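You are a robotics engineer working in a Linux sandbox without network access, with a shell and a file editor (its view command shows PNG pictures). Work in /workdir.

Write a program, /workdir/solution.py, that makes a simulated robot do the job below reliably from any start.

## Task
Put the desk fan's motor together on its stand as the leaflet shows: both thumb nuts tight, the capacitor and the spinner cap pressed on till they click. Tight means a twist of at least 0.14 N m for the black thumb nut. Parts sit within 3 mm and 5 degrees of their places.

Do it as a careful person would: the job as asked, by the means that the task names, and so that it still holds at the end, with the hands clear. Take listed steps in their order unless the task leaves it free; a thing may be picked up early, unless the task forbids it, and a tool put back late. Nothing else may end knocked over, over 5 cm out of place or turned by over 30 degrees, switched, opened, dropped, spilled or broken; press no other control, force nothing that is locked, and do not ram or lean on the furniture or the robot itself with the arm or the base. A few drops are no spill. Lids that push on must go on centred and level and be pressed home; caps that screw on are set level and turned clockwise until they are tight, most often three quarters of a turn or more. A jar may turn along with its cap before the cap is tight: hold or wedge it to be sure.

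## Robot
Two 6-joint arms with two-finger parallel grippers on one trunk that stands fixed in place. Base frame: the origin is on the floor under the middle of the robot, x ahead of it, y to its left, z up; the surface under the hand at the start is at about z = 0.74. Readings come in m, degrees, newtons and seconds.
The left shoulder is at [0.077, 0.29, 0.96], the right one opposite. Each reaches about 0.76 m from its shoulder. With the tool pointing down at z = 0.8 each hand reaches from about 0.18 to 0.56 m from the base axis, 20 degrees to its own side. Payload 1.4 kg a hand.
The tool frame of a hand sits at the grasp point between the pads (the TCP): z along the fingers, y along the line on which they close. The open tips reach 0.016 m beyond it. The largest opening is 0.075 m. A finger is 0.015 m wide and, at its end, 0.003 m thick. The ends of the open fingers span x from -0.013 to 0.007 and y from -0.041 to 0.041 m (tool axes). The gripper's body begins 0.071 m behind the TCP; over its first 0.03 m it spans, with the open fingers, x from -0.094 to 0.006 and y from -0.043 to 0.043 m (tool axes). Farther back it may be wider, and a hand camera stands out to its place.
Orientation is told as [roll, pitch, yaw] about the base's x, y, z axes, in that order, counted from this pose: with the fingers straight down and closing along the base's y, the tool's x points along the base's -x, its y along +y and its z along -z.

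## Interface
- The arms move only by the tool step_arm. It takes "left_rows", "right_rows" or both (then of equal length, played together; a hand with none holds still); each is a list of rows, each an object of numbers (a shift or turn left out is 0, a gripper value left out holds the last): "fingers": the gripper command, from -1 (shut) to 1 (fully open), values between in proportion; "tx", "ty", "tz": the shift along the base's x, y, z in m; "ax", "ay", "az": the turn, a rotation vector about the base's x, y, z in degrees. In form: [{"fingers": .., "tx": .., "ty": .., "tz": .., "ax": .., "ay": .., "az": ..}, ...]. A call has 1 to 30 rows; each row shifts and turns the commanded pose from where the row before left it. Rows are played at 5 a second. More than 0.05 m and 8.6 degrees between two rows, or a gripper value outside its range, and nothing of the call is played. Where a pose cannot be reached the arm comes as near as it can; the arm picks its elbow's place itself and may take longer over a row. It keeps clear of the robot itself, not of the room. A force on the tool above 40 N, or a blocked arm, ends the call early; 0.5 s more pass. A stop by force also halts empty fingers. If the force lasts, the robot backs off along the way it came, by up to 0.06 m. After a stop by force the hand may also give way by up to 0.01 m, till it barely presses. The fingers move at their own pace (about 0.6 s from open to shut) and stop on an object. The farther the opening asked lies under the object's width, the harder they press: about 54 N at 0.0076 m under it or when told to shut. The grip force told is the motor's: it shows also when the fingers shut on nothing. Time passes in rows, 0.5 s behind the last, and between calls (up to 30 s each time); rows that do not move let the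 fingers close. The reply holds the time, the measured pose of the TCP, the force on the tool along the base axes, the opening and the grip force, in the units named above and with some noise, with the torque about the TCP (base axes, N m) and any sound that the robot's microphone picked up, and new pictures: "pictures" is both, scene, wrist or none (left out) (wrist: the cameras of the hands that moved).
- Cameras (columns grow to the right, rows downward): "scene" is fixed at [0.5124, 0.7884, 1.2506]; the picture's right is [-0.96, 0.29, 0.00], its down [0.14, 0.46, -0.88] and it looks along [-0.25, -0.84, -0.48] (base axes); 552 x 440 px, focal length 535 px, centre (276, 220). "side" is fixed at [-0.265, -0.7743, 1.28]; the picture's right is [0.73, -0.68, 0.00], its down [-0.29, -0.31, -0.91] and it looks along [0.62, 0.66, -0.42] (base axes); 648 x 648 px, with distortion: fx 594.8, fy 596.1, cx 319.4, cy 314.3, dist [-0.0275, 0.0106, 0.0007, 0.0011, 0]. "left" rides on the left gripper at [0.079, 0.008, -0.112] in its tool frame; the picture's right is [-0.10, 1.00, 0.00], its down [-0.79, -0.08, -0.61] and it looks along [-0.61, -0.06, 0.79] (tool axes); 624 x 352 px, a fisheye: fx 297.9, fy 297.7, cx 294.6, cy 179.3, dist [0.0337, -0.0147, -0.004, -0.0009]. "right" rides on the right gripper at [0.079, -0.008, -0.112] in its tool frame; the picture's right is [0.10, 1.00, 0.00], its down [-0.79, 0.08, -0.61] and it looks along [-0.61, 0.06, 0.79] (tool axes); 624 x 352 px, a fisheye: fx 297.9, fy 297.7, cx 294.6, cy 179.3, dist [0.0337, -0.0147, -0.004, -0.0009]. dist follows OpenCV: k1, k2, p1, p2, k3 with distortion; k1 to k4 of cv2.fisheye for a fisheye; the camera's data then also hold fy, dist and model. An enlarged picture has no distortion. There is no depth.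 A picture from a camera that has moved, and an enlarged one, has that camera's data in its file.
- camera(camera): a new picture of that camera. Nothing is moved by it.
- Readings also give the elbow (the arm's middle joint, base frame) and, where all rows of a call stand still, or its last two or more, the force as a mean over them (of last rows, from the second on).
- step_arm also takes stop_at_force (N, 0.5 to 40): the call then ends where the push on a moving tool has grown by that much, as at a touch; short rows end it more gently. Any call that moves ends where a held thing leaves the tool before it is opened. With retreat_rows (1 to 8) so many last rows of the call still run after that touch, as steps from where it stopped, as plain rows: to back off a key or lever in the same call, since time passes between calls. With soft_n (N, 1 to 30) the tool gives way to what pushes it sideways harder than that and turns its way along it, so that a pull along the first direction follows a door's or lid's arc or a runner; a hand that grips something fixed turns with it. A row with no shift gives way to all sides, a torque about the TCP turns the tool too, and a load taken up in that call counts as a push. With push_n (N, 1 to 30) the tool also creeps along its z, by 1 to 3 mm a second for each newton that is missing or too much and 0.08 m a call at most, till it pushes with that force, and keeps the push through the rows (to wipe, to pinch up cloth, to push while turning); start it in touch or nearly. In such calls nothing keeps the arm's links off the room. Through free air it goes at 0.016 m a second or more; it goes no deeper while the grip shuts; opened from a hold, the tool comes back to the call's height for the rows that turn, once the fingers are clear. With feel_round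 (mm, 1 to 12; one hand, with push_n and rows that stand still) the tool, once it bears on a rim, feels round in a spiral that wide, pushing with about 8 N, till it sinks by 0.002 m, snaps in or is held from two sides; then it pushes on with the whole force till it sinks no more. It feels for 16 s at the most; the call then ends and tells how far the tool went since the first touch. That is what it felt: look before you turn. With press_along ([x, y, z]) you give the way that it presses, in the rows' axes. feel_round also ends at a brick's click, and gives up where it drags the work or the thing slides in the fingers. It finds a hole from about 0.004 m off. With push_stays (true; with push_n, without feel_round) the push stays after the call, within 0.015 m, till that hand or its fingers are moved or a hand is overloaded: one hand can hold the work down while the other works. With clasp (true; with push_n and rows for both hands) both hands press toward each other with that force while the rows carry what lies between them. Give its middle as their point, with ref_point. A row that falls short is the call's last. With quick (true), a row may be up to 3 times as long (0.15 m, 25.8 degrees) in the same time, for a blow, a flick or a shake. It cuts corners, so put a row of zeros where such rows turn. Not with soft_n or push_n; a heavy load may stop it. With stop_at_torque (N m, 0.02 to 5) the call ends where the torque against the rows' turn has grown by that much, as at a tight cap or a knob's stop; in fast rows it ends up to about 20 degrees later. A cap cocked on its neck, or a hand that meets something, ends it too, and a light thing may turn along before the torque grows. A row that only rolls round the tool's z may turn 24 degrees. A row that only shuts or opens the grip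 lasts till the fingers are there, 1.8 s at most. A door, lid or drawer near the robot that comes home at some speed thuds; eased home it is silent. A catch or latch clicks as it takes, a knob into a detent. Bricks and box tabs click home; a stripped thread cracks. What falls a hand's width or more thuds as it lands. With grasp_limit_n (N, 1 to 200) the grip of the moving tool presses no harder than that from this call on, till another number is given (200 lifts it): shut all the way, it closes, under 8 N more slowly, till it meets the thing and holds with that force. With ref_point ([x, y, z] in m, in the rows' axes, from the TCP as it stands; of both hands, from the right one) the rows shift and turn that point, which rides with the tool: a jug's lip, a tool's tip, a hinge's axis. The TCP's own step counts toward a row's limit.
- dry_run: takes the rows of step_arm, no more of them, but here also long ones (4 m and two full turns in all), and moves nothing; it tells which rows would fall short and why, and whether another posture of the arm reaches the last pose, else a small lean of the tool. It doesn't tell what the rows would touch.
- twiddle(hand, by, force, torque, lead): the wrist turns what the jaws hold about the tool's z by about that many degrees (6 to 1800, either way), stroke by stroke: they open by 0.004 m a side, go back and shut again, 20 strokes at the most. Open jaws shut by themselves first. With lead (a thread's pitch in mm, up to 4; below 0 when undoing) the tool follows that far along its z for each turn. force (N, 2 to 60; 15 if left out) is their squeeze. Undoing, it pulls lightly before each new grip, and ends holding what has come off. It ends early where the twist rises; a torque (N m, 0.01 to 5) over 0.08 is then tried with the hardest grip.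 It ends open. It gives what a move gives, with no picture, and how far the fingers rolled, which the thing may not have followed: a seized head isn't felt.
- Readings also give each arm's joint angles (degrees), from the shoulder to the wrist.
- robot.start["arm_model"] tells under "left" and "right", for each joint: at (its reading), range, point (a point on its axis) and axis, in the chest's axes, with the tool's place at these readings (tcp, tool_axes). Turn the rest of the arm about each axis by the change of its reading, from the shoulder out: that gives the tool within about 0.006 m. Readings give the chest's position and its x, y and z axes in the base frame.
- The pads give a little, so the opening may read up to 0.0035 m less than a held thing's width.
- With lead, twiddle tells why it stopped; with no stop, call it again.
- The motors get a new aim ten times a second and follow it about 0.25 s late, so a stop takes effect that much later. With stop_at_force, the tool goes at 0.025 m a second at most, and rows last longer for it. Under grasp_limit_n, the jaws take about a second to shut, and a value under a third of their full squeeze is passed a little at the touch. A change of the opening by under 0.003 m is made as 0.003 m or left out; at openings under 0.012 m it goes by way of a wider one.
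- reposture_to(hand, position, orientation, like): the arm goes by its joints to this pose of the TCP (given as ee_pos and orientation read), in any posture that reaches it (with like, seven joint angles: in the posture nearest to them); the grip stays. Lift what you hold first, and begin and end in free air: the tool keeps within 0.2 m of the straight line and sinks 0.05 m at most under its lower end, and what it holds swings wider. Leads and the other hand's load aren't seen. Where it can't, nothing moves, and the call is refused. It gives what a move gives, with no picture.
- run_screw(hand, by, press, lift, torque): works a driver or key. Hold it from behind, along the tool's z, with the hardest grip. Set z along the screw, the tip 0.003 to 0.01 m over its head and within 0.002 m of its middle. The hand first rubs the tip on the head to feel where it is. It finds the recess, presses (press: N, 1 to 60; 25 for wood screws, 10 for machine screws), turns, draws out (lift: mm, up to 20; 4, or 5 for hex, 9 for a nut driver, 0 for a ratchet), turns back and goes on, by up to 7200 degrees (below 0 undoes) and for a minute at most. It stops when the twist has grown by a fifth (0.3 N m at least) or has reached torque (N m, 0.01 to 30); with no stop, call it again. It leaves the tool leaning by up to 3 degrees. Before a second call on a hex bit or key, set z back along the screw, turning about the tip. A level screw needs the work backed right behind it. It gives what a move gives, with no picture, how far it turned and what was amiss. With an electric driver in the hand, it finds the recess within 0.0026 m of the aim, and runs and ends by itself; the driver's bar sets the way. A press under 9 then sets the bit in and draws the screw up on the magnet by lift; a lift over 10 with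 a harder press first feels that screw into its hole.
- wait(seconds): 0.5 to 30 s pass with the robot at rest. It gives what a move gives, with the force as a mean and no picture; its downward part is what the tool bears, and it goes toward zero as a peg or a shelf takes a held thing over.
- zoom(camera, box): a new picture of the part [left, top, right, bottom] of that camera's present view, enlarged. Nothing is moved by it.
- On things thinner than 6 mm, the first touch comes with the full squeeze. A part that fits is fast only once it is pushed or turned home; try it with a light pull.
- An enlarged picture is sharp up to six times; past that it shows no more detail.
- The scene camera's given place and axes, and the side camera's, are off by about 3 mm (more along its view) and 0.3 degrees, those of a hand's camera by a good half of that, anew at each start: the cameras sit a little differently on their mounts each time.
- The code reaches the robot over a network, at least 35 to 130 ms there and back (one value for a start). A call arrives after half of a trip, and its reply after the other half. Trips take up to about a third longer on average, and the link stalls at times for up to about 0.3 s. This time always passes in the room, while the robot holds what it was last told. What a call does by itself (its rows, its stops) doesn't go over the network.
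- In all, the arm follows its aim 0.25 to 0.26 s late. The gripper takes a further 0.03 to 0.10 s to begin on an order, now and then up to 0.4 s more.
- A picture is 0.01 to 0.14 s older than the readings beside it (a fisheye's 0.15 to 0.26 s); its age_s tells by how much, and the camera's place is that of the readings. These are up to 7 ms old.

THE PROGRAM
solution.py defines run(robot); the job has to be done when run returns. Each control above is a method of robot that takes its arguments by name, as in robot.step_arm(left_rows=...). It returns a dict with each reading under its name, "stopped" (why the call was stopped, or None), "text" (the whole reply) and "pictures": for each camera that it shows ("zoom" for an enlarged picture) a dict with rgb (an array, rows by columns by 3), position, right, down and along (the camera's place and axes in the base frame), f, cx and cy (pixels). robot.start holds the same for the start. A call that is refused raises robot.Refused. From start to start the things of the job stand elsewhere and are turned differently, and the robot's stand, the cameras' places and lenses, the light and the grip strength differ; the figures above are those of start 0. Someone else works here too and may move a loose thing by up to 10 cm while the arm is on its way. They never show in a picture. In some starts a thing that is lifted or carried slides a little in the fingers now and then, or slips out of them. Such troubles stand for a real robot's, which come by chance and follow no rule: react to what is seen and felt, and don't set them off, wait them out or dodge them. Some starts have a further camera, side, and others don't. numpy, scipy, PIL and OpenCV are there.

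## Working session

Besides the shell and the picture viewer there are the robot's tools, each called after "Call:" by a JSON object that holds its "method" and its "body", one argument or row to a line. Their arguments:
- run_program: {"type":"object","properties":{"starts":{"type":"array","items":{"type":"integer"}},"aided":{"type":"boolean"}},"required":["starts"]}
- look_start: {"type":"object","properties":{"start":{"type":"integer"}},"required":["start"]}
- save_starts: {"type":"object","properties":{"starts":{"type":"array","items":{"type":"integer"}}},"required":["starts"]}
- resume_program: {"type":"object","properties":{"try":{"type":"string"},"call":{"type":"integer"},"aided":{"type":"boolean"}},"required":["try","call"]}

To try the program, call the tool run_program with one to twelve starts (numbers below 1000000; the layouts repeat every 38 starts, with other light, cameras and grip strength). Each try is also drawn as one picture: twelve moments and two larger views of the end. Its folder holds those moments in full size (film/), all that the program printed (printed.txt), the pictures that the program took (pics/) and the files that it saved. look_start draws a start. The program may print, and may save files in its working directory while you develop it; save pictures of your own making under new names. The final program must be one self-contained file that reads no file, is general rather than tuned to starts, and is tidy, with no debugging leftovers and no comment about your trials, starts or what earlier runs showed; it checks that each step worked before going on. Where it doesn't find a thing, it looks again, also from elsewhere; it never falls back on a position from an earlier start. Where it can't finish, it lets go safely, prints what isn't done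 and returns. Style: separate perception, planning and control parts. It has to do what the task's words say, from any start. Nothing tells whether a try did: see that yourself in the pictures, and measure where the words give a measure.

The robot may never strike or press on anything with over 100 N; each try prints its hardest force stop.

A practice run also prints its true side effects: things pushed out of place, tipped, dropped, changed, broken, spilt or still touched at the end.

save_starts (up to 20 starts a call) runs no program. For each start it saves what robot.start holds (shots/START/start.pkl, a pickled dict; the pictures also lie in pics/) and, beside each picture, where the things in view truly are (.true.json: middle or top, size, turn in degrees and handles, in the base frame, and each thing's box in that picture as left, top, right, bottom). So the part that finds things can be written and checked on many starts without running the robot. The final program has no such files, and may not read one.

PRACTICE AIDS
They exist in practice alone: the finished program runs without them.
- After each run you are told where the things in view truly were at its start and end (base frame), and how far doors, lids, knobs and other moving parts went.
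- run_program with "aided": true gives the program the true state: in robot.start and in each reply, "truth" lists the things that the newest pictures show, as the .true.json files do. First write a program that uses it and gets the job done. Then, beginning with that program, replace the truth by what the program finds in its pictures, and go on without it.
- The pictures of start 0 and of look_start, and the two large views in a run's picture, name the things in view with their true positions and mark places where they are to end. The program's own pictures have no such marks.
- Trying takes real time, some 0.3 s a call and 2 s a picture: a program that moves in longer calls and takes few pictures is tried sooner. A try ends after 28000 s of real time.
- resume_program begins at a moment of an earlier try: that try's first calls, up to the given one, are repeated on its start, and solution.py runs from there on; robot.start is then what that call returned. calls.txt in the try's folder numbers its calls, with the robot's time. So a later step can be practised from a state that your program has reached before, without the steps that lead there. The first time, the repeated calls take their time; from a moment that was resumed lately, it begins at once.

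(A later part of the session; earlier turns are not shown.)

```bash
cd /workdir && cat src/00_head.py src/10_solid.py
```

```text
"""Puts the desk fan's motor together on its stand, in the order of the leaflet.

The parts of the program, from top to bottom:
  geometry    rotations and rigid poses (4 x 4 matrices, metres)
  shapes      the stand, the parts and the hand as convex solids with round holes
  perception  finds the parts by colour and fits their shapes to the edges in the pictures
  arm model   kinematics, and the error of the readings as learnt from the pictures
  planning    chooses views, grasps and paths that are in reach and clear
  control     moves the arms and takes the pictures
  the job     the steps of the leaflet, each checked before the next
"""
import functools
import itertools

import cv2
import numpy as np
from scipy.spatial import ConvexHull
from scipy.spatial.transform import Rotation

MM = 0.001
UP = np.array([0.0, 0.0, 1.0])
TABLE = 0.74
BOARD_TOP = TABLE + 8 * MM


# ======================================================================================
# Geometry
# ======================================================================================

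def unit(v):
    v = np.asarray(v, float)
    return v / np.maximum(np.linalg.norm(v, axis=-1, keepdims=True), 1e-12)


def turn(vector):
    """Rotation matrix of a rotation vector in radians."""
    return cv2.Rodrigues(np.asarray(vector, float).reshape(3, 1))[0]


def turns(axis, radians):
    """Rotation matrices about one unit axis, for an array of angles."""
    cross = np.cross(np.eye(3), axis)
    radians = np.asarray(radians, float)[..., None, None]
    return np.eye(3) + np.sin(radians) * cross + (1 - np.cos(radians)) * (cross @ cross)


def turn_vector(rotation):
    return Rotation.from_matrix(rotation).as_rotvec()


def about(axis, degrees):
    return turn(unit(axis) * np.radians(degrees))


def yawed(degrees):
    return about(UP, degrees)


def swing(a, b):
    """The smallest rotation that takes direction a to direction b."""
    a, b = unit(a), unit(b)
    axis = np.cross(a, b)
    if np.linalg.norm(axis) < 1e-9:
        axis = np.cross(a, np.eye(3)[np.argmin(np.abs(a))])
    return about(axis, angle_between(a, b))


def angle_between(a, b):
    return float(np.degrees(np.arccos(np.clip(unit(a) @ unit(b), -1, 1))))


def heading(v):
    return float(np.degrees(np.arctan2(v[1], v[0])))


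def wrap(degrees, period=360.0):
    return (degrees + period / 2) % period - period / 2


def distance_to_line(points, a, b):
    """Of points from the stretch between a and b."""
    share = np.clip(np.sum((points - a) * (b - a), -1) / np.sum((b - a) ** 2, -1), 0, 1)
    return np.linalg.norm(points - a - share[..., None] * (b - a), axis=-1)


def pose(position=(0, 0, 0), rotation=None):
    """One pose, or a stack of them."""
    position, rotation = np.asarray(position, float), np.eye(3) if rotation is None else np.asarray(rotation)
    out = np.zeros(np.broadcast_shapes(position.shape[:-1], rotation.shape[:-2]) + (4, 4))
    out[..., :3, :3], out[..., :3, 3], out[..., 3, 3] = rotation, position, 1
    return out


def inverse(T):
    back = np.swapaxes(T[..., :3, :3], -1, -2)
    return pose(-np.einsum("...ij,...j->...i", back, T[..., :3, 3]), back)


def carry(T, points):
    """Points (or one point) moved by a pose, or by each pose of a stack."""
    points = np.asarray(points, float)
    origin = T[..., None, :3, 3] if points.ndim > 1 else T[..., :3, 3]
    return points @ np.swapaxes(T[..., :3, :3], -1, -2) + origin


def shifted(T, shift):
    return pose(T[..., :3, 3] + shift, T[..., :3, :3])


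def raised(T, heights):
    return shifted(T, np.multiply.outer(heights, UP))


def turned_about(T, point, rotation):
    return pose(point, rotation) @ pose(-np.asarray(point)) @ T


def nudged(T, twist):
    """T shifted by twist[:3] and turned about its own origin by twist[3:]."""
    return pose(T[:3, 3] + twist[:3], turn(twist[3:]) @ T[:3, :3])


def twist_between(A, B):
    """The twist with nudged(A, twist) == B."""
    return np.r_[B[:3, 3] - A[:3, 3], turn_vector(B[:3, :3] @ A[:3, :3].T)]


def lever(offset):
    """Turns a twist into that of a point at this offset."""
    return np.block([[np.eye(3), np.cross(offset, np.eye(3))], [np.zeros((3, 3)), np.eye(3)]])


def both(rotation):
    """Rotates both halves of a twist."""
    return np.kron(np.eye(2), rotation)


def doubt_of(shift, tilt, spin=None, frame=np.eye(3)):
    """Covariance of a twist that is known to within shift (m), tilt and spin (degrees)."""
    angles = np.broadcast_to(tilt, 2).tolist() + [tilt if spin is None else spin]
    return both(frame) @ np.diag(np.r_[np.broadcast_to(shift, 3), np.radians(angles)] ** 2) @ both(frame).T


def tilt_of(T):
    return angle_between(T[:3, 2], UP)


# ======================================================================================
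# Shapes
# ======================================================================================

class Solid:
    """A convex body, given by points in mm, with round holes (x, y, radius) along z.

    It keeps points on its edges with the normals of the two faces that meet there. An edge
    shows in a picture where it is sharp or where it lies on the outline. A solid of weight 0
    only hides what is behind it. A sheet has no edges but the line through its points.
    """

    def __init__(self, points, holes=(), weight=1.0, spacing=1.5, sheet=False):
        points = np.asarray(points, float) * MM
        hull = ConvexHull(points)
        self.corners = points[hull.vertices]
        self.planes = hull.equations[np.unique(hull.equations.round(6) + 0.0, axis=0, return_index=True)[1]]
        self.holes = np.array(holes, float).reshape(-1, 3) * MM
        self.centre = (points.min(0) + points.max(0)) / 2
        self.half = points.max(0) - self.centre
        self.radius = np.linalg.norm(points - self.centre, axis=1).max()
        normals = hull.equations[:, :3]
        lines = []
        for face, (triangle, neighbours) in enumerate(zip(hull.simplices, hull.neighbors)):
            for k, other in enumerate(neighbours):
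                if other > face and normals[face] @ normals[other] < 1 - 1e-8:
                    lines.append((points[triangle[k - 1]], points[triangle[k - 2]], normals[face], normals[other]))
        if sheet:
            lines = [(a, b, UP, -UP) for a, b in zip(points, points[1:])]
        for x, y, r in self.holes:
            count = int(np.clip(r / MM * 6, 20, 60))
            for side, z in ((1, points[:, 2].max()), (-1, points[:, 2].min())):
                rim = ring(r * (1 + 3.3 / count ** 2), z, x, y, count)
                for a, b in zip(rim, np.roll(rim, 1, axis=0)):
                    lines.append((a, b, side * UP, unit([x, y, z] - (a + b) / 2)))
        rows = []
        for a, b, first, second in lines:
            length = np.linalg.norm(b - a)
            count = int(np.ceil(length / (spacing * MM)))
            rows += [np.r_[a + (b - a) * (k + 0.5) / count, (b - a) / length, first, second, weight * length / count]
                     for k in range(count)]
        self.edges = np.array(rows).reshape(-1, 13)

    def blocks(self, points, eye):
        """Whether the body stands between each point and the eye."""
        rays = eye - points
        lengths = np.linalg.norm(rays, axis=1)
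        rays = rays / lengths[:, None]
        result = np.zeros(len(points), bool)
        near = np.flatnonzero(np.linalg.norm(np.cross(self.centre - points, rays), axis=1) < self.radius)
        if len(near) == 0:
            return result
        start, rays = points[near], rays[near]
        slope = rays @ self.planes[:, :3].T
        height = start @ self.planes[:, :3].T + self.planes[:, 3] + 0.08 * MM
        reach = -height / np.where(np.abs(slope) < 1e-9, 1e-9, slope)
        enter = np.maximum(np.where(slope < -1e-9, reach, -np.inf).max(1), 0.0)
        leave = np.minimum(np.where(slope >= -1e-9, reach, np.inf).min(1), lengths[near])
        hit = leave > enter
        leave = np.where(hit, leave, enter)
        for x, y, r in self.holes:
            ends = [np.linalg.norm((start + rays * t[:, None])[:, :2] - (x, y), axis=1) for t in (enter, leave)]
            hit &= np.maximum(*ends) > r + 0.08 * MM
        result[near] = hit
        return result

    def distance(self, points):
        """A lower bound of each point's distance from the body; negative inside."""
        result = (points @ self.planes[:, :3].T + self.planes[:, 3]).max(1)
        for x, y, r in self.holes[self.holes[:, 2] > 10 * MM]:
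            result = np.maximum(result, r - np.hypot(points[:, 0] - x, points[:, 1] - y))
        return result


class Shape:
    """A rigid thing made of solids. Its probes are the points that stand for it in tests of clearance."""

    def __init__(self, solids, probe_spacing=3 * MM):
        self.solids = list(solids)
        self.corners = np.vstack([s.corners for s in self.solids])
        self.centre = (self.corners.min(0) + self.corners.max(0)) / 2
        self.radius = np.linalg.norm(self.corners - self.centre, axis=1).max()
        self.hull = self.corners[ConvexHull(self.corners).vertices]
        edges = np.vstack([s.edges for s in self.solids])
        self.probes = edges[np.unique(np.round(edges[:, :3] / probe_spacing), axis=0, return_index=True)[1], :3]
        edges = edges[edges[:, 12] > 0]
        self.points, self.tangents = edges[:, 0:3], edges[:, 3:6]
        self.first, self.second, self.lengths = edges[:, 6:9], edges[:, 9:12], edges[:, 12]
        self.sharp = np.einsum("ij,ij->i", self.first, self.second) < 0.75

    def blocks(self, points, eye):
        hidden = np.zeros(len(points), bool)
        for solid in self.solids:
            free = np.flatnonzero(~hidden)
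            hidden[free] = solid.blocks(points[free], eye)
        return hidden

    def distance(self, points, most):
        """Each point's distance from the shape, as far as it is less than most."""
        result = np.full(len(points), most)
        near = np.flatnonzero(np.linalg.norm(points - self.centre, axis=1) < self.radius + most)
        for solid in self.solids if len(near) else []:
            index = near[np.all(np.abs(points[near] - solid.centre) < solid.half + most, axis=1)]
            result[index] = np.minimum(result[index], solid.distance(points[index]))
        return result

    def edges_seen_from(self, eye):
        """Indices of the edge points that show from the eye (given in the shape's own frame)."""
        rays = eye - self.points
        first = np.einsum("ij,ij->i", rays, self.first) > 0
        second = np.einsum("ij,ij->i", rays, self.second) > 0
        index = np.flatnonzero((first != second) | (self.sharp & first))
        return index[~self.blocks(self.points[index], eye)]


def lowest(shape, poses):
    return carry(poses, shape.hull)[..., 2].min(-1)


def ring(radius, z, x=0.0, y=0.0, count=36):
    angles = (np.arange(count) + 0.5) * 2 * np.pi / count
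    return np.c_[x + radius * np.cos(angles), y + radius * np.sin(angles), np.full(count, z)]


def lathe(profile, x=0.0, y=0.0, bore=0.0, count=36, **options):
    """A round solid from (radius, z) pairs."""
    points = np.vstack([ring(r * (1 + 3.3 / count ** 2), z, x, y, count) for r, z in profile])
    return Solid(points, [(x, y, bore)] if bore else (), **options)


def cylinder(radius, bottom, top, x=0.0, y=0.0, **options):
    return lathe([(radius, bottom), (radius, top)], x, y, **options)


def box(xs, ys, zs, **options):
    return Solid(list(itertools.product(xs, ys, zs)), **options)


def ramp(section, low, high):
    """A solid that only stands in the way, from its (x, z) section and its ends in y."""
    return Solid([(x, y, z) for x, z in section for y in (low, high)], weight=0, spacing=50)


def slab(half, corner, bottom, top, **options):
    """A square plate with rounded corners."""
    spots = itertools.product((corner - half, half - corner), repeat=2)
    return Solid(np.vstack([ring(corner * 1.008, z, x, y, 24) for x, y in spots for z in (bottom, top)]), **options)


def rounded_box(xs, ys, zs, radius, **options):
    ball = np.vstack([ring(np.cos(a), np.sin(a), count=12) for a in np.radians(np.arange(-75, 76, 30))])
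    ball = radius * ball / np.abs(ball).max(0)
    spots = itertools.product(*[(low + radius, high - radius) for low, high in (xs, ys, zs)])
    return Solid(np.vstack([ball + spot for spot in spots]), **options)
```

```bash
cd /workdir && cat src/20_fit.py src/25_find.py
```

```text
# ======================================================================================
# Perception
# ======================================================================================

class Picture:
    """A picture with its lens and the pose of its camera (x right, y down, z ahead)."""

    def __init__(self, data):
        self.rgb = data.get("rgb")
        axes = np.array([data["right"], data["down"], data["along"]], float).T
        self.pose = pose(data["position"], Rotation.from_matrix(axes).as_matrix())
        self.focal = np.array([data["f"], data.get("fy", data["f"])], float)
        self.centre = np.array([data["cx"], data["cy"]], float) - 0.5
        self.fisheye = data.get("model") == "fisheye"
        self.dist = np.array(data.get("dist", np.zeros(5)), float)
        self.size = np.array(self.rgb.shape[1::-1])
        self.blockers = []
        self._gradients = {}

    @property
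    def eye(self):
        return self.pose[:3, 3]

    def _bend(self, r):
        """Distance from the picture's centre, in focal lengths, of a ray r = tan(angle) off the axis."""
        k = self.dist
        if self.fisheye:
            a = np.arctan(r)
            return a * (1 + k[0] * a ** 2 + k[1] * a ** 4 + k[2] * a ** 6 + k[3] * a ** 8)
        return r * (1 + k[0] * r ** 2 + k[1] * r ** 4)

    def project(self, points):
        local = (np.atleast_2d(points) - self.eye) @ self.pose[:3, :3]
        flat = local[:, :2] / np.maximum(local[:, 2:], 1e-4)
        r = np.maximum(np.linalg.norm(flat, axis=1, keepdims=True), 1e-9)
        return self.centre + self.focal * flat * self._bend(r) / r

    def rays(self, pixels):
        flat = (np.atleast_2d(pixels) - self.centre) / self.focal
        bent = np.maximum(np.linalg.norm(flat, axis=1, keepdims=True), 1e-9)
        table = np.tan(np.linspace(0, 1.4, 4000))
        r = np.interp(bent, self._bend(table), table)
        return unit(np.c_[flat * r / bent, np.ones(len(flat))]) @ self.pose[:3, :3].T

    def at_height(self, pixels, z):
        """Where the rays through these pixels meet the level z."""
        rays = self.rays(pixels)
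        return self.eye + rays * (z - self.eye[2]) / np.minimum(rays[:, 2:], -0.02)

    def contains(self, pixels, margin=2):
        return np.all((pixels >= margin) & (pixels <= self.size - 1 - margin), axis=1)

    def pixels_per_metre(self, point):
        across = unit(np.cross(point - self.eye, self.pose[:3, 1]))
        return float(np.linalg.norm(np.diff(self.project([point, point + MM * across]), axis=0)) / MM)

    def hidden(self, points, others=()):
        """Whether the hands or the other things, as (shape, pose), hide these points."""
        result = np.zeros(len(points), bool)
        for shape, T in list(self.blockers) + list(others):
            back = inverse(T)
            result |= shape.blocks(carry(back, points), carry(back, self.eye))
        return result

    def gradients(self, blur=1.0):
        """Products of the colour gradients (xx, xy, yy), in units of the picture's grain."""
        if blur not in self._gradients:
            image = cv2.GaussianBlur(np.sqrt(self.rgb.astype(np.float32) + 12), (0, 0), blur)
            gx = cv2.Scharr(image, cv2.CV_32F, 1, 0, scale=1 / 32)
            gy = cv2.Scharr(image, cv2.CV_32F, 0, 1, scale=1 / 32)
            tensor = np.dstack([(gx * gx).sum(2), (gx * gy).sum(2), (gy * gy).sum(2)])
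            grain = max(np.percentile(tensor[::3, ::3, 0] + tensor[::3, ::3, 2], 35), (0.025 / blur) ** 2)
            self._gradients[blur] = (tensor / grain).astype(np.float32)
        return self._gradients[blur]


def edge_strength(tensor, normals):
    """From 0 to 1: how clearly the picture has an edge across these normals. Also the plain gradient."""
    nx, ny = normals[..., 0], normals[..., 1]
    across = np.maximum(tensor[..., 0] * nx * nx + 2 * tensor[..., 1] * nx * ny + tensor[..., 2] * ny * ny, 1e-9)
    aligned = across / (tensor[..., 0] + tensor[..., 2] + 1e-6)
    return across / (across + 12.0) * np.clip((aligned - 0.7) / 0.2, 0, 1), np.sqrt(across)


class Outline:
    """The edges of a shape at a pose as they would show in a picture."""

    def __init__(self, picture, shape, T, others=(), most=700):
        index = shape.edges_seen_from(carry(inverse(T), picture.eye))
        pixels = picture.project(carry(T, shape.points[index]))
        whole = shape.lengths[index].sum()
        index = index[picture.contains(pixels, 3)]
        index = index[~picture.hidden(carry(T, shape.points[index]), others)]
        self.share = shape.lengths[index].sum() / max(whole, 1e-9)
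        self.index = index[::1 + len(index) // most]
        self.picture, self.shape = picture, shape
        self.place(T)

    def place(self, T):
        self.points = carry(T, self.shape.points[self.index])
        self.pixels = self.picture.project(self.points)
        tangents = self.shape.tangents[self.index] @ T[:3, :3].T
        along = self.picture.project(self.points + 1e-4 * tangents) - self.pixels
        self.normals = unit(along[:, ::-1] * (1, -1))
        self.weights = np.linalg.norm(along, axis=1) / 1e-4 * self.shape.lengths[self.index]

    def slopes(self):
        """How far each edge point moves across its edge, in pixels for a metre along each axis."""
        moved = [self.picture.project(self.points + 1e-4 * axis) - self.pixels for axis in np.eye(3)]
        return np.einsum("kij,ij->ik", np.array(moved), self.normals) / 1e-4

    def matches(self, reach, blur=1.0):
        """Offsets and strengths of the picture's edges along each normal, within reach pixels."""
        steps = np.arange(-np.ceil(reach) - 1, np.ceil(reach) + 1.1, max(0.5, blur / 2))
        grid = (self.pixels[:, None] + steps[None, :, None] * self.normals[:, None]).astype(np.float32)
        tensor = cv2.remap(self.picture.gradients(blur), grid[..., 0], grid[..., 1], cv2.INTER_LINEAR)
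        strength, size = edge_strength(tensor, self.normals[:, None])
        before, here, after = size[:, :-2], size[:, 1:-1], size[:, 2:]
        peak = (here > before) & (here >= after)
        finer = 0.5 * (before - after) / np.minimum(before - 2 * here + after, -1e-9)
        strength = np.where(peak, strength[:, 1:-1] * (here / (size.max(1, keepdims=True) + 1e-9)) ** 0.3, 0)
        offsets = steps[1:-1] + np.where(peak, finer, 0) * (steps[1] - steps[0])
        best = np.argsort(-strength, axis=1)[:, :4]
        return np.take_along_axis(offsets, best, 1), np.take_along_axis(strength, best, 1)

    def support(self, tolerance=1.2):
        """For each edge point, from 0 to 1: how well the picture bears it out."""
        offsets, strength = self.matches(3 * tolerance)
        return (strength * np.exp(-0.5 * (offsets / tolerance) ** 2)).max(1)

    def explained(self):
        """The length in pixels of the picture's edges that lie on the outline, less some for those that are missing."""
        canvas, support = np.zeros(self.picture.size[::-1], np.float32), self.support()
        halves = self.normals[:, ::-1] * (0.5, -0.5) * self.weights[:, None]
        for k in np.argsort(support):
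            ends = np.round(4 * (self.pixels[k] + (halves[k], -halves[k]))).astype(int).tolist()
            cv2.line(canvas, *ends, float(support[k]) - 0.35, 2, shift=2)
        return float(canvas.sum()) / 3


class Fit:
    """A pose found in pictures, how well its edges are borne out (score, 0 to 1), the share of them
    that is in view, and the information matrix of its twist."""

    def __init__(self, T, score=0.0, share=0.0, information=None):
        self.pose, self.score, self.share = T, score, share
        self.information = np.zeros((6, 6)) if information is None else information


def fit_edges(pictures, shape, T, reach, belief=None, others=()):
    """Moves the shape from the pose T, which is up to reach (m) off, onto the edges in the pictures.

    belief is (pose, information matrix): what is known of the pose without the pictures.
    """
    believed, firmness = belief or (T, np.linalg.inv(doubt_of(0.03, 15)))
    scales = [picture.pixels_per_metre(T[:3, 3]) for picture in pictures]
    widths = [max(reach * max(scales) / 2, 1.5)]
    while widths[-1] > 0.9:
        widths.append(max(widths[-1] * 0.55, 0.8))
    outlines, information = [], np.zeros((6, 6))
    for stage, widest in enumerate(widths + [0.8]):
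        if stage % 2 == 0 or stage == len(widths):
            outlines = [Outline(picture, shape, T, others) for picture in pictures]
        terms = []
        for outline, scale in zip(outlines, scales):
            if len(outline.index) < 8:
                continue
            width = max(widest * scale / max(scales), 0.8)
            outline.place(T)
            slopes = outline.slopes()
            jacobian = np.c_[slopes, np.cross(outline.points - T[:3, 3], slopes)]
            terms.append((jacobian, outline.weights, width, *outline.matches(2.5 * width, 2.0 if width > 4 else 1.0)))
        if not terms:
            return Fit(T)
        twist, lead = np.zeros(6), twist_between(T, believed)
        for _ in range(8):
            information, pull = np.zeros((6, 6)), firmness @ lead
            for jacobian, weights, width, offsets, strength in terms:
                odds = strength * np.exp(-0.5 * ((offsets - (jacobian @ twist)[:, None]) / width) ** 2)
                odds *= (weights / (12 * width ** 2) / (odds.sum(1) + 0.15))[:, None]
                information += jacobian.T @ (jacobian * odds.sum(1)[:, None])
                pull += jacobian.T @ (odds * offsets).sum(1)
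            twist = np.linalg.solve(information + firmness, pull)
        T = nudged(T, twist)
    outlines = [outline for outline in outlines if len(outline.index) >= 8]
    for outline in outlines:
        outline.place(T)
    score = np.average(np.concatenate([outline.support() for outline in outlines]),
                       weights=np.concatenate([outline.weights for outline in outlines]))
    return Fit(T, float(score), max(outline.share for outline in outlines), information)


def slide_outlines(picture, shape, guesses, reach, others=(), keep=4, grain=0.5 * MM):
    """Slides the outline of each guess over the picture by up to reach (m); gives the best poses."""
    scale = picture.pixels_per_metre(guesses[0][:3, 3])
    cell = max(2, int(round(grain * scale)))
    span = int(np.ceil(reach * scale / cell))
    tensor = picture.gradients(1.0 if cell < 4 else 2.0)
    maps = []
    for angle in np.arange(12) * np.pi / 12:
        strength, size = edge_strength(tensor, np.array([np.cos(angle), np.sin(angle)], np.float32))
        strength = cv2.dilate(strength * size / (size + 4), np.ones((cell + 1, cell + 1), np.uint8))
        strength = cv2.GaussianBlur(strength[cell // 2::cell, cell // 2::cell], (0, 0), 0.7)
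        maps.append(np.pad(strength - 0.6 * cv2.blur(strength, (11, 11)), span + 1))
    found = []
    for T in guesses:
        outline = Outline(picture, shape, T, others, most=260)
        if len(outline.index) < 12:
            continue
        bins = np.round(np.arctan2(outline.normals[:, 1], outline.normals[:, 0]) * 12 / np.pi).astype(int) % 12
        total = np.zeros((2 * span + 1, 2 * span + 1), np.float32)
        for (u, v), k, weight in zip((outline.pixels // cell).astype(int) + 1, bins, outline.weights):
            total += np.float32(weight) * maps[k][v:v + 2 * span + 1, u:u + 2 * span + 1]
        v, u = np.unravel_index(total.argmax(), total.shape)
        old, new = picture.rays(picture.project(T[:3, 3]) + [(0, 0), ((u - span) * cell, (v - span) * cell)])
        moved = pose(picture.eye + new * np.linalg.norm(T[:3, 3] - picture.eye), swing(old, new) @ T[:3, :3])
        found.append((total.max() / outline.weights.sum() * outline.share ** 0.3, moved))
    return [T for _, T in sorted(found, key=lambda item: -item[0])[:keep]]
# Colours: log(R / G), log(B / G) and the log of G against the table's; first the means, then the spreads.
PALETTE = {
    "wood": (0.16, -0.29, -0.08, 0.05, 0.05, 0.17), "dark wood": (0.30, -0.31, -0.60, 0.05, 0.07, 0.22),
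    "pale blue": (-0.17, 0.11, -0.12, 0.04, 0.04, 0.22), "blue": (-0.35, 0.18, -0.38, 0.07, 0.05, 0.20),
    "teal": (-0.82, -0.04, -0.15, 0.20, 0.06, 0.30), "yellow": (0.13, -1.00, -0.10, 0.07, 0.28, 0.30),
    "bronze": (0.42, -0.72, -0.70, 0.12, 0.20, 0.45), "red": (0.85, -0.02, -1.10, 0.25, 0.08, 0.40),
    "rust": (0.82, -0.20, -0.90, 0.10, 0.05, 0.25), "black": (0.00, 0.02, -1.20, 0.08, 0.12, 0.40),
    "grey": (0.01, -0.01, -0.38, 0.06, 0.08, 0.18), "white": (0.04, -0.07, 0.02, 0.04, 0.06, 0.24)}
GROUNDS = ("wood", "dark wood", "pale blue", "blue")


def colours_in(rgb):
    """For each colour of the palette: how likely each pixel is to have it."""
    red, green, blue = cv2.split(np.log(cv2.GaussianBlur(rgb.astype(np.float32), (0, 0), 0.7) + 8))
    wooden = (np.abs(red - green - 0.15) < 0.1) & (np.abs(blue - green + 0.3) < 0.12)
    light = np.percentile(green[wooden] if wooden.mean() > 0.01 else green, 85)
    features = np.dstack([red - green, blue - green, green - light])
    odds = {name: (1 + np.sum(((features - np.float32(row[:3])) / np.float32(row[3:])) ** 2, 2) / 8) ** -5.5
            / float(np.prod(row[3:])) for name, row in PALETTE.items()}
    total = sum(odds.values()) + 0.05
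    return {name: value / total for name, value in odds.items()}


def silhouette(size, shape, flatten):
    """A mask of the shape; flatten takes its points to pixels."""
    mask = np.zeros(size[::-1], np.uint8)
    for solid in shape.solids:
        corners = np.clip(flatten(solid.corners), -2000, 2000)
        cv2.fillConvexPoly(mask, cv2.convexHull(np.round(corners * 8).astype(np.int32)), 1, shift=3)
    return mask


def contrast_weights(mask, width):
    """Weights that give the mean in the mask less the mean in a band round it."""
    band = cv2.dilate(mask, cv2.getStructuringElement(cv2.MORPH_ELLIPSE, (2 * width + 1,) * 2)) - mask
    return np.float32(mask / max(mask.sum(), 1) - band / max(band.sum(), 1))


class Colours:
    """What the colours of a wide picture say."""

    def __init__(self, picture):
        self.picture, self.shares = picture, colours_in(picture.rgb)
        grid = np.stack(np.meshgrid(*[np.arange(2, count, 4) for count in picture.size]), -1)
        hands = picture.hidden(picture.at_height(grid.reshape(-1, 2), TABLE))
        self.hands = cv2.resize(np.float32(hands.reshape(grid.shape[:2])), picture.size) > 0.2

    def mask(self, shape, T):
        return silhouette(self.picture.size, shape, lambda points: self.picture.project(carry(T, points)))

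    def evidence(self, kind, others=()):
        """For each pixel: 1 for the kind's colours, 0 for the ground and a little for all else."""
        unsure = 0.15 if kind.seats else 0.45
        own = sum(self.shares[name] for name in kind.colours)
        ground = sum(self.shares[name] for name in GROUNDS if name not in kind.colours)
        taken = self.hands | np.any([self.mask(*body) for body in others], axis=0)
        return np.float32(np.where(taken, unsure, own + unsure * (1 - own - ground)))

    def agreement(self, evidence, shape, T):
        """Up to 1: how well the evidence fills the shape's silhouette and stops at it."""
        return float(np.sum(evidence * contrast_weights(self.mask(shape, T), 4)))

    def bears_out(self, evidence, kind, T):
        """Whether the colours at a fit are those of the kind. The stator is told from the shell by its windings."""
        wound = np.mean(self.shares["bronze"][self.mask(kind.shape, T) > 0]) > 0.08
        return self.agreement(evidence, kind.shape, T) > 0.19 and kind is not (SHELL if wound else STATOR)

    def sightings(self, evidence, kind, region, count=3):
        """Upright poses in the region (its lowest and highest x and y) at which the kind may be; the best first."""
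        shape = kind.shape
        span = np.linalg.norm(shape.corners[:, :2], axis=1)
        foot = BOARD_TOP if kind.seats else TABLE
        cell = max(1.5 * MM, span.max() / 20)
        half, yaws = int(span.max() / cell) + 4, np.arange(0, 360 / kind.fold, 6) if kind.fold else [0]
        grid = np.stack(np.meshgrid(*[np.arange(low - half * cell, high + half * cell, cell) for low, high in region.T]), -1)
        level = foot + shape.corners[span > 0.8 * span.max(), 2].mean()
        pixels = self.picture.project(np.c_[grid.reshape(-1, 2), np.full(grid.size // 2, level)])
        seen = cv2.remap(evidence, np.float32(pixels.reshape(grid.shape)), None, cv2.INTER_LINEAR,
                         borderValue=float(evidence[self.hands].mean()))
        masks = [silhouette((2 * half + 1,) * 2, shape, lambda points: (points @ yawed(yaw).T)[:, :2] / cell + half)
                 for yaw in yaws]
        scores = np.array([cv2.matchTemplate(seen, contrast_weights(mask, 3), cv2.TM_CCORR) for mask in masks])
        best, found = scores.max(0), []
        best[best < cv2.dilate(best, np.ones((3, 3), np.uint8))] = -1
        best[[0, -1]] = best[:, [0, -1]] = -1
        for _ in range(count):
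            v, u = np.unravel_index(best.argmax(), best.shape)
            found.append((float(best[v, u]), pose((*grid[v + half, u + half], foot), yawed(yaws[scores[:, v, u].argmax()]))))
            cv2.circle(best, (int(u), int(v)), half, -1.0, -1)
        return found


def lettering(picture, T):
    """How much of the capacitor's top face is dark with print; None if that face doesn't show well."""
    points = carry(T, np.array(list(itertools.product(np.arange(-4, 4.1, 0.5), np.arange(-14, 14.1, 0.25), [25]))) * MM)
    pixels = picture.project(points)
    shown = picture.contains(pixels) & ~picture.hidden(points)
    if T[:3, 2] @ unit(picture.eye - points.mean(0)) < 0.3 or shown.mean() < 0.5:
        return None
    u, v = np.round(pixels[shown]).astype(int).T
    red = picture.rgb[v, u, 0]
    return float(np.mean(red < 0.72 * np.percentile(red, 75)))
```

```bash
cd /workdir && cat src/35_world.py src/40_eyes.py
```

```text
# ======================================================================================
# What is believed of the room
# ======================================================================================

KINDS = (STAND, SMALL_BOARD, LARGE_BOARD, BUSH, STATOR, ROTOR, COLLAR, SHELL, NUT, NUT, CAPACITOR, BLADE, CAP)
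STATES = 2 * 28 + 6 * len(KINDS)


class Room:
    pose = np.eye(4)

    def slopes(self, point):
        return np.zeros((6, STATES))


ROOM = Room()


def read_pose(readings, side):
    rotation = Rotation.from_euler("xyz", readings[side + "_orientation"], degrees=True).as_matrix()
    return pose(readings[side + "_ee_pos"], rotation @ TOOL_DOWN)


class Hand:
    """An arm's joint readings (q), its opening, its camera's place on it and what it holds."""

    def __init__(self, side, start, states):
        self.side, self.states = side, states
        self.chain = Chain(start["arm_model"][side], np.array(start["chest position"]))
        self.model = TrueArm(self.chain)
        self.base = self.chain.points[0]
        self.lens = Picture(start["pictures"][side])
        self.told_mount = inverse(read_pose(start, side)) @ self.lens.pose
        self.mount = self.told_mount
        self.q, self.gap = self.chain.solve(read_pose(start, side)), start[side + "_finger_gap"]
        self.q_when_seen = self.q
        self.load, self.width = None, 0.0

    @property
    def pose(self):
        return self.model.forward(self.q)

    def bodies(self):
        T = self.pose
        return [(hand_shape(self.gap), T), (CAMERA_BODY, T)]

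    def slopes(self, point):
        out = np.zeros((6, STATES))
        out[:, self.states] = self.model.slopes(self.q, point)
        return out

    def correct(self, step):
        self.model.errors += step[self.states]


class Thing:
    """A thing of the job. Its pose is kept in the frame of its parent: the room, the stand or a hand.

    While it is missing, that pose is where it was last known to be. Tried are the tool's poses at which it was not to be had.
    """

    def __init__(self, kind, states):
        self.kind, self.shape, self.states = kind, kind.shape, states
        self.parent, self.local = ROOM, None
        self.missing, self.fitted, self.tried = True, False, []

    @property
    def found(self):
        return self.local is not None

    @property
    def pose(self):
        return self.parent.pose @ self.local

    @property
    def centre(self):
        return carry(self.pose, self.kind.middle)

    def slopes(self, point):
        out = self.parent.slopes(point)
        out[:, self.states] = lever(point - self.pose[:3, 3]) @ both(self.parent.pose[:3, :3])
        return out

    def correct(self, step):
        if self.found:
            self.local = nudged(self.local, step[self.states])


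class World:
    """A Kalman filter over the errors of both arms and the poses of the things."""

    def __init__(self, start):
        self.hands = [Hand(side, start, slice(28 * k, 28 * k + 28)) for k, side in enumerate(("left", "right"))]
        self.things = [Thing(kind, slice(56 + 6 * k, 62 + 6 * k)) for k, kind in enumerate(KINDS)]
        self.landmarks, self.parts = self.things[:3], self.things[3:]
        self.stand, *self.boards = self.landmarks
        self.workplace = np.array([(0.25, -0.55), (0.68, 0.5)])
        self.keep_out, self.fixtures = [(UNKNOWN_TABLE, np.eye(4))], [(ROBOT_SHELF, np.eye(4))]
        self.covariance = np.diag(np.r_[np.tile(self.hands[0].model.doubt, 2), np.zeros(STATES - 56)] ** 2)

    def of_kind(self, kind):
        return [thing for thing in self.things if thing.kind is kind]

    def loose_parts(self, *left_out):
        return [part for part in self.parts if part.found and part.parent is ROOM and part not in left_out]

    def mark_out(self):
        """Sets the workplace round the boards. Behind them stand the leaflet and things that are not part of the job."""
        small, large = (board.centre for board in self.boards)
        self.workplace = np.array([(small[0] - 0.195, large[1] - 0.22), (small[0] + 0.18, small[1] + 0.12)])
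        behind = max(carry(thing.pose, thing.shape.hull)[:, 0].max() for thing in self.landmarks)
        self.fixtures[1:] = [(LEAFLET, pose((behind + 8 * MM, small[1], 0))), (CLOTH, pose(small * (1, 1, 0)))]

    def bodies(self, *left_out):
        return [(thing.shape, thing.pose) for thing in self.things if thing.found and thing not in left_out]

    def around(self, thing, T):
        """The other things as they would stand if this one were at T."""
        return [(other.shape, T @ other.local if other.parent is thing else other.pose)
                for other in self.things if other.found and not other.missing and other is not thing]

    def place(self, thing, parent, T, doubt):
        """Starts afresh with the thing at T on its parent; doubt is a covariance in the room's axes."""
        thing.parent, thing.local, thing.missing = parent, inverse(parent.pose) @ T, False
        self.covariance[thing.states, :] = self.covariance[:, thing.states] = 0
        self.loosen(thing, doubt)

    def place_flat(self, thing, T, shift, spin):
        """Starts afresh with a thing that stands on the table."""
        flat = pose((*T[:2, 3], TABLE), yawed(heading(T[:3, 0])))
        self.place(thing, ROOM, flat, doubt_of((shift, shift, 0.3 * MM), 0.05, spin))

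    def sits(self, thing, seat):
        """Whether a part is on its seat, or a nut on the thread over it."""
        T, nut = inverse(self.stand.pose) @ thing.pose, thing.kind is NUT
        x, y, z = carry(T, thing.kind.middle) - carry(seat, thing.kind.middle)
        tilt = min(tilt_of(T), 180 - tilt_of(T)) if thing.kind.two_way else tilt_of(T)
        return np.hypot(x, y) < 2.8 * MM and -3 * MM < z < (8 if nut else 2) * MM and tilt < (10 if nut else 4.5)

    def loosen(self, thing, doubt, pivot=None):
        """Allows for a shift of the thing and a turn about the pivot, or else about its middle."""
        slopes = both(thing.parent.pose[:3, :3].T) @ lever(thing.pose[:3, 3] - (thing.centre if pivot is None else pivot))
        self.covariance[thing.states, thing.states] += slopes @ doubt @ slopes.T

    def rest_flat(self, thing):
        """Takes in that a thing stands flat on the table or on a board, if it looks so."""
        T = thing.pose
        flat = turned_about(T, thing.centre, swing(T[:3, 2], UP * np.sign(T[2, 2])))
        drop = min((level - lowest(thing.shape, flat) for level in (TABLE, BOARD_TOP)), key=abs)
        if thing.kind is not ROTOR and abs(drop) < 3 * MM and abs(T[2, 2]) > np.cos(np.radians(2.5)):
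            self.observe(thing, ROOM, raised(flat, drop), np.linalg.inv(doubt_of((1, 1, 0.3 * MM), 0.25, 1000)))

    def _slopes(self, thing, observer):
        point = thing.pose[:3, 3]
        return thing.slopes(point) - observer.slopes(point)

    def doubt(self, thing, observer):
        """Covariance of the thing's pose as it would show to the observer."""
        slopes = self._slopes(thing, observer)
        return slopes @ self.covariance @ slopes.T

    def forget_play(self, hand):
        """The farther an arm has moved since its last picture, the less is known of the play in it."""
        kept = np.exp(-0.03 - np.abs(hand.q - hand.q_when_seen).sum() / np.radians(50))
        play = np.arange(STATES)[hand.states][TrueArm.PLAY]
        hand.model.errors[TrueArm.PLAY] *= kept
        self.covariance[play, :] *= kept
        self.covariance[:, play] *= kept
        self.covariance[play, play] += (1 - kept ** 2) * TrueArm.PLAY_SIZE ** 2
        hand.q_when_seen = hand.q

    def observe(self, thing, observer, T, information):
        """Takes in that the thing shows at T from where the observer is believed to be."""
        seen, axes = inverse(observer.pose) @ T, observer.pose[:3, :3]
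        done = np.zeros(STATES)
        for _ in range(3):
            turned = both(observer.pose[:3, :3] @ axes.T)
            weight, slopes = turned @ information @ turned.T, self._slopes(thing, observer)
            shared = self.covariance @ slopes.T
            gain = shared @ np.linalg.solve(weight @ slopes @ shared + np.eye(6), weight)
            step = gain @ (twist_between(thing.pose, observer.pose @ seen) + slopes @ done) - done
            for item in self.hands + self.things:
                item.correct(step)
            done += step
        self.covariance -= gain @ shared.T
        self.covariance = (self.covariance + self.covariance.T) / 2
# ======================================================================================
# Measuring things with the hand cameras
# ======================================================================================

GOOD_FIT = 0.5
GOOD_SIGHTING = 0.27


class Setback(Exception):
    """A step has not worked out and has to be begun anew."""


class Unsure(Setback):
    """The part in the hand has to be put down and taken anew."""


def sober(fit, thing, eye):
    """The information in a fit, less what small faults of the shape and the lens take from it."""
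    shape, T = thing.shape, fit.pose
    centre = carry(T, shape.centre)
    distance = np.linalg.norm(centre - eye)
    depth = distance * (0.001 + 0.08 * MM / shape.radius)
    floor = doubt_of((0.1 * MM, 0.1 * MM, depth), 0.06 + np.degrees(0.08 * MM / shape.radius),
                     frame=swing(UP, centre - eye))
    if thing.kind.fold == 0:
        floor += doubt_of(0, 0, 90, T[:3, :3])
    floor = lever(T[:3, 3] - centre) @ floor @ lever(T[:3, 3] - centre).T
    return np.linalg.solve(np.eye(6) + fit.information @ floor, fit.information)


def reach_of(shape, T, doubt):
    """How far the shape's edges may lie from where they are expected."""
    moves = [lever(corner - T[:3, 3])[:3] for corner in carry(T, shape.hull[::max(1, len(shape.hull) // 12)])]
    return 2.5 * np.sqrt(max(np.linalg.eigvalsh(move @ doubt @ move.T)[-1] for move in moves))


def attitudes(kind):
    """Rotations that stand for the ways in which a loose thing may lie: flat on a level, and leaning on something."""
    def spun(rotation, step):
        return [yawed(a) @ rotation for a in range(0, 180 if kind.two_way or kind.fold else 360, step)]

    def leaning(degrees, count):
        return [about(yawed(a)[0], degrees) for a in np.linspace(0, 360, count, endpoint=False)]

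    lying = [way for side in kind.sides for way in spun(side, 15)]
    if kind.fold == 0:
        upright, tilted = [np.eye(3)], leaning(22, 8) + leaning(45, 10) + leaning(68, 12)
        if not kind.two_way:
            upright, tilted = upright + leaning(180, 1), tilted + leaning(115, 12) + leaning(155, 8)
        return upright + lying, tilted
    upright = [yawed(a) for a in np.arange(0, 360 / kind.fold, 10)]
    if kind.tumbles:
        faces = [about((0, 1, 0), a) for a in (25, -25, 65, 115)]
        faces += [about((1, 0, 0), a) @ face for a in (18, -18) for face in (np.eye(3), kind.sides[0])]
        faces += [about((1, 0, 0), a) @ kind.sides[0] for a in (38, -38)]
        return upright + lying, [way for face in faces for way in spun(face, 15)]
    return upright, [lean @ way for way in upright for lean in leaning(11, 5) if kind.seats]


def mismatch(kind, A, B):
    """How far apart two poses of a kind are, as far as its outline tells: its middle in metres, and degrees."""
    ways = np.concatenate([kind.alike, kind.alike @ kind.flip]) if kind is CAPACITOR else kind.alike
    axes = slice(0, 3) if kind.fold else slice(2, 3)
    cosine = np.einsum("kij,ij->kj", (A @ ways)[:, :3, axes], B[:3, axes]).min(1).max()
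    return np.linalg.norm(carry(A, kind.middle) - carry(B, kind.middle)), np.degrees(np.arccos(min(cosine, 1)))


class Eyes:
    def __init__(self, robot, world):
        self.robot, self.world = robot, world
        self.random = np.random.default_rng(0)

    def adopt(self, hand, data):
        picture = Picture(data)
        picture.hand = hand
        hand.q = hand.chain.solve(picture.pose @ inverse(hand.told_mount))
        self.world.forget_play(hand)
        return self.aligned(picture)

    def aligned(self, picture):
        """Puts the picture's camera where it is now believed to be."""
        picture.pose = picture.hand.pose @ picture.hand.mount
        picture.blockers = [body for hand in self.world.hands for body in hand.bodies()[:1 + (hand is not picture.hand)]]
        return picture

    def wide(self, hand):
        return self.adopt(hand, self.robot.camera(camera=hand.side)["pictures"][hand.side])

    def zoom(self, hand, points, margin):
        """An enlarged picture of these points and the margin (m) around them; None if they are out of view."""
        lens = hand.lens
        lens.pose = hand.pose @ hand.mount
        pixels = lens.project(points)
        margin *= lens.pixels_per_metre(np.mean(points, axis=0))
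        low, high = np.maximum(pixels.min(0) - margin, 0), np.minimum(pixels.max(0) + margin, lens.size)
        if np.any(high - low < 8):
            return None
        half = np.minimum(np.maximum((high - low) / 2, 52), lens.size / 2)
        middle = np.clip((low + high) / 2, half, lens.size - half)
        corners = [int(round(value)) for value in np.r_[middle - half, middle + half]]
        return self.adopt(hand, self.robot.zoom(camera=hand.side, box=corners)["pictures"]["zoom"])

    def close_up(self, hand, thing):
        doubt = self.world.doubt(thing, hand)
        margin = reach_of(thing.shape, thing.pose, doubt) + 3 * MM
        return self.zoom(hand, carry(thing.pose, thing.shape.hull), margin)

    def match(self, picture, thing):
        """The best fit of a thing near where it is expected."""
        self.aligned(picture)
        shape, T, others = thing.shape, thing.pose, self.world.around(thing, thing.pose)
        doubt = self.world.doubt(thing, picture.hand)
        reach = reach_of(shape, T, doubt)
        belief = T, np.linalg.inv(4 * doubt + doubt_of(0.5 * MM, 0.5))
        fits = [fit_edges([picture], shape, T, min(reach + 0.5 * MM, 4 * MM), belief, others)]
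        if reach > 4 * MM or (fits[0].score < 0.8 and thing.kind.seats):
            twists = self.random.multivariate_normal(np.zeros(6), doubt, int(np.clip(reach / MM, 12, 30)))
            guesses = [T] + [nudged(T, twist) for twist in twists]
            starts = slide_outlines(picture, shape, guesses, reach + MM, others, 3, max(0.5 * MM, shape.radius / 100))
            rest = np.clip(shape.radius / 15, 1.2 * MM, 4 * MM)
            fits += [fit_edges([picture], shape, start, rest, belief, others) for start in starts]
        return max(fits, key=lambda fit: fit.score)

    def accept(self, picture, thing, fit):
        self.world.observe(thing, picture.hand, fit.pose, sober(fit, thing, picture.eye))

    def measure(self, hand, thing, picture=None):
        """Looks at a thing where it is expected and takes in what shows.

        Tells whether it was there; None if too little of it can be seen from here."""
        picture = picture or self.close_up(hand, thing)
        others = self.world.around(thing, thing.pose)
        if picture is None or Outline(self.aligned(picture), thing.shape, thing.pose, others).share < 0.12:
            return None
        fit = self.match(picture, thing)
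        if fit.score >= GOOD_FIT and fit.share >= 0.12:
            self.accept(picture, thing, fit)
            return True
        return False

    def watch_stand(self, hand):
        """Measures the stand, which may have been nudged."""
        stand = self.world.stand
        for shift, spin in ((0.3 * MM, 0.15), (5 * MM, 4)):
            self.world.loosen(stand, doubt_of((shift, shift, 0), 0, spin))
            if self.measure(hand, stand) is not False:
                return
        stand.missing = True
        raise Setback("the stand is not where it was")

    def watch_load(self, hand):
        """Measures the part in a hand, which may have slid or turned between the pads."""
        if hand.gap < hand.width - 5 * MM:
            raise Setback("it has slipped out of the fingers")
        for shift, degrees in ((0.6 * MM, 1.5), (4 * MM, 12)):
            doubt = doubt_of((shift, 0.1 * MM, shift), (0.3, degrees), 0.3, hand.pose[:3, :3])
            self.world.loosen(hand.load, doubt, carry(hand.pose, PAD))
            if self.measure(hand, hand.load):
                return
        raise Unsure("it has shifted in the fingers")

    def calibrate(self, picture):
        """Finds the camera's true place on the hand from the open fingers in a wide picture."""
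        hand = picture.hand
        picture.blockers = []
        belief = hand.pose, np.linalg.inv(doubt_of(2 * MM, 0.15))
        fit = fit_edges([picture], hand_shape(hand.gap), hand.pose, 5 * MM, belief)
        if fit.score > GOOD_FIT:
            hand.mount = inverse(fit.pose) @ picture.pose
        return fit

    def identify(self, picture, thing, guess, reach):
        """The best fit of a thing that lies any way up, with its middle within reach of where the guess has it."""
        self.aligned(picture)
        shape, middle, others = thing.shape, thing.kind.middle, self.world.around(thing, guess)
        centre, grain = carry(guess, middle), max(0.5 * MM, shape.radius / 60)
        best, most = Fit(guess), 0.0
        for rotations, give, favour in zip(attitudes(thing.kind), (1.0, 12.0), (1.06, 1.0)):
            guesses = [pose(centre - rotation @ middle, rotation) for rotation in rotations]
            starts = slide_outlines(picture, shape, guesses, reach, others, 5, grain) if guesses else []
            firmness = np.linalg.inv(doubt_of(5 * MM, give if thing.kind.seats else 3.0, 20))
            for T in starts + [guess] * (give == 1.0 or tilt_of(guess) > 3):
                up = min(rotations, key=lambda way: -way[2] @ T[2, :3])[2]
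                belief = pose(T[:3, 3], T[:3, :3] @ swing(up, T[2, :3])) if give == 1.0 else T, firmness
                others = self.world.around(thing, T)
                fit = fit_edges([picture], shape, T, max(2 * MM, shape.radius / 8), belief, others)
                merit = favour * Outline(picture, shape, fit.pose, others, 5000).explained() if fit.score else 0.0
                if merit > most:
                    best, most = fit, merit
        return best

    def take_up(self, picture, thing, fit):
        """Starts the belief of a thing afresh from a fit."""
        if thing.kind.seats:
            self.world.place(thing, ROOM, fit.pose, doubt_of(30 * MM, 20))
        else:
            self.world.place_flat(thing, fit.pose, 0.1, 20)
        self.accept(picture, thing, fit)

    def discover(self, colours, thing):
        """Looks for a missing thing by its colours, and then for its edges; gives the points that remain in doubt."""
        world, kind, wide = self.world, thing.kind, self.aligned(colours.picture)
        known = [(part.shape, part.pose) for part in world.parts if not part.missing and part.parent is not thing]
        evidence = colours.evidence(kind, known + ([(STAND_TOP, world.stand.pose)] if kind.seats else []))
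        doubtful = []
        for score, guess in colours.sightings(evidence, kind, world.workplace):
            if score < GOOD_SIGHTING:
                break
            centre = carry(guess, kind.middle)
            doubtful.append(centre)
            if kind.seats and np.linalg.norm(centre - wide.eye) > 0.42:
                continue
            margin = 14 * MM + 0.6 * kind.shape.radius * bool(kind.sides)
            close = wide if thing in world.boards else self.zoom(wide.hand, carry(guess, kind.shape.hull), margin)
            fit = self.identify(close, thing, guess, 8 * MM + kind.shape.radius / 8) if close else Fit(guess)
            height = lowest(kind.shape, fit.pose) - TABLE
            if (fit.score > GOOD_FIT + 0.05 and fit.share > 0.5 and (not kind.seats or -15 * MM < height < 30 * MM)
                    and colours.bears_out(evidence, kind, fit.pose)):
                self.take_up(close, thing, fit)
                return []
        return doubtful

    def scan(self, hand, wanted=()):
        """Takes a wide picture, in which it measures the landmarks and looks for the wanted things.

        Gives each thing that is still missing with the points at which it may be."""
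        picture = self.wide(hand)
        for landmark in self.world.landmarks:
            if not landmark.missing:
                self.measure(hand, landmark, picture)
        wanted = sorted((thing for thing in wanted if thing.missing), key=lambda t: (t is not self.world.stand, -t.shape.radius))
        colours = Colours(self.aligned(picture)) if wanted else None
        return [(thing, point) for thing in wanted for point in self.discover(colours, thing)]

    def review(self, hand, thing):
        """Makes out afresh how a part lies. Tells whether that bears out what was believed, and gives the picture."""
        picture = self.zoom(hand, [thing.centre], 1.15 * thing.shape.radius + 10 * MM)
        fit = self.identify(picture, thing, thing.pose, 8 * MM) if picture else Fit(thing.pose)
        if fit.score < GOOD_FIT or fit.share < 0.3:
            thing.missing = True
            return False, picture
        distance, degrees = mismatch(thing.kind, fit.pose, thing.pose)
        self.world.loosen(thing, doubt_of(1 * MM, 2))
        if distance < 12 * MM and degrees < 8:
            near = self.match(picture, thing)
            if near.score > fit.score - 0.08:
                self.accept(picture, thing, near)
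                return True, picture
        self.take_up(picture, thing, fit)
        return False, picture

    def read_label(self, picture, capacitor):
        """Takes the capacitor's printed face for its top; tells whether that face or the one opposite was in view."""
        top, bottom = (lettering(self.aligned(picture), capacitor.pose @ way) for way in (np.eye(4), CAPACITOR.flip))
        if (top is not None and top < 0.09) or (bottom is not None and bottom > 0.09):
            capacitor.local = capacitor.local @ CAPACITOR.flip
        return top is not None or bottom is not None
```

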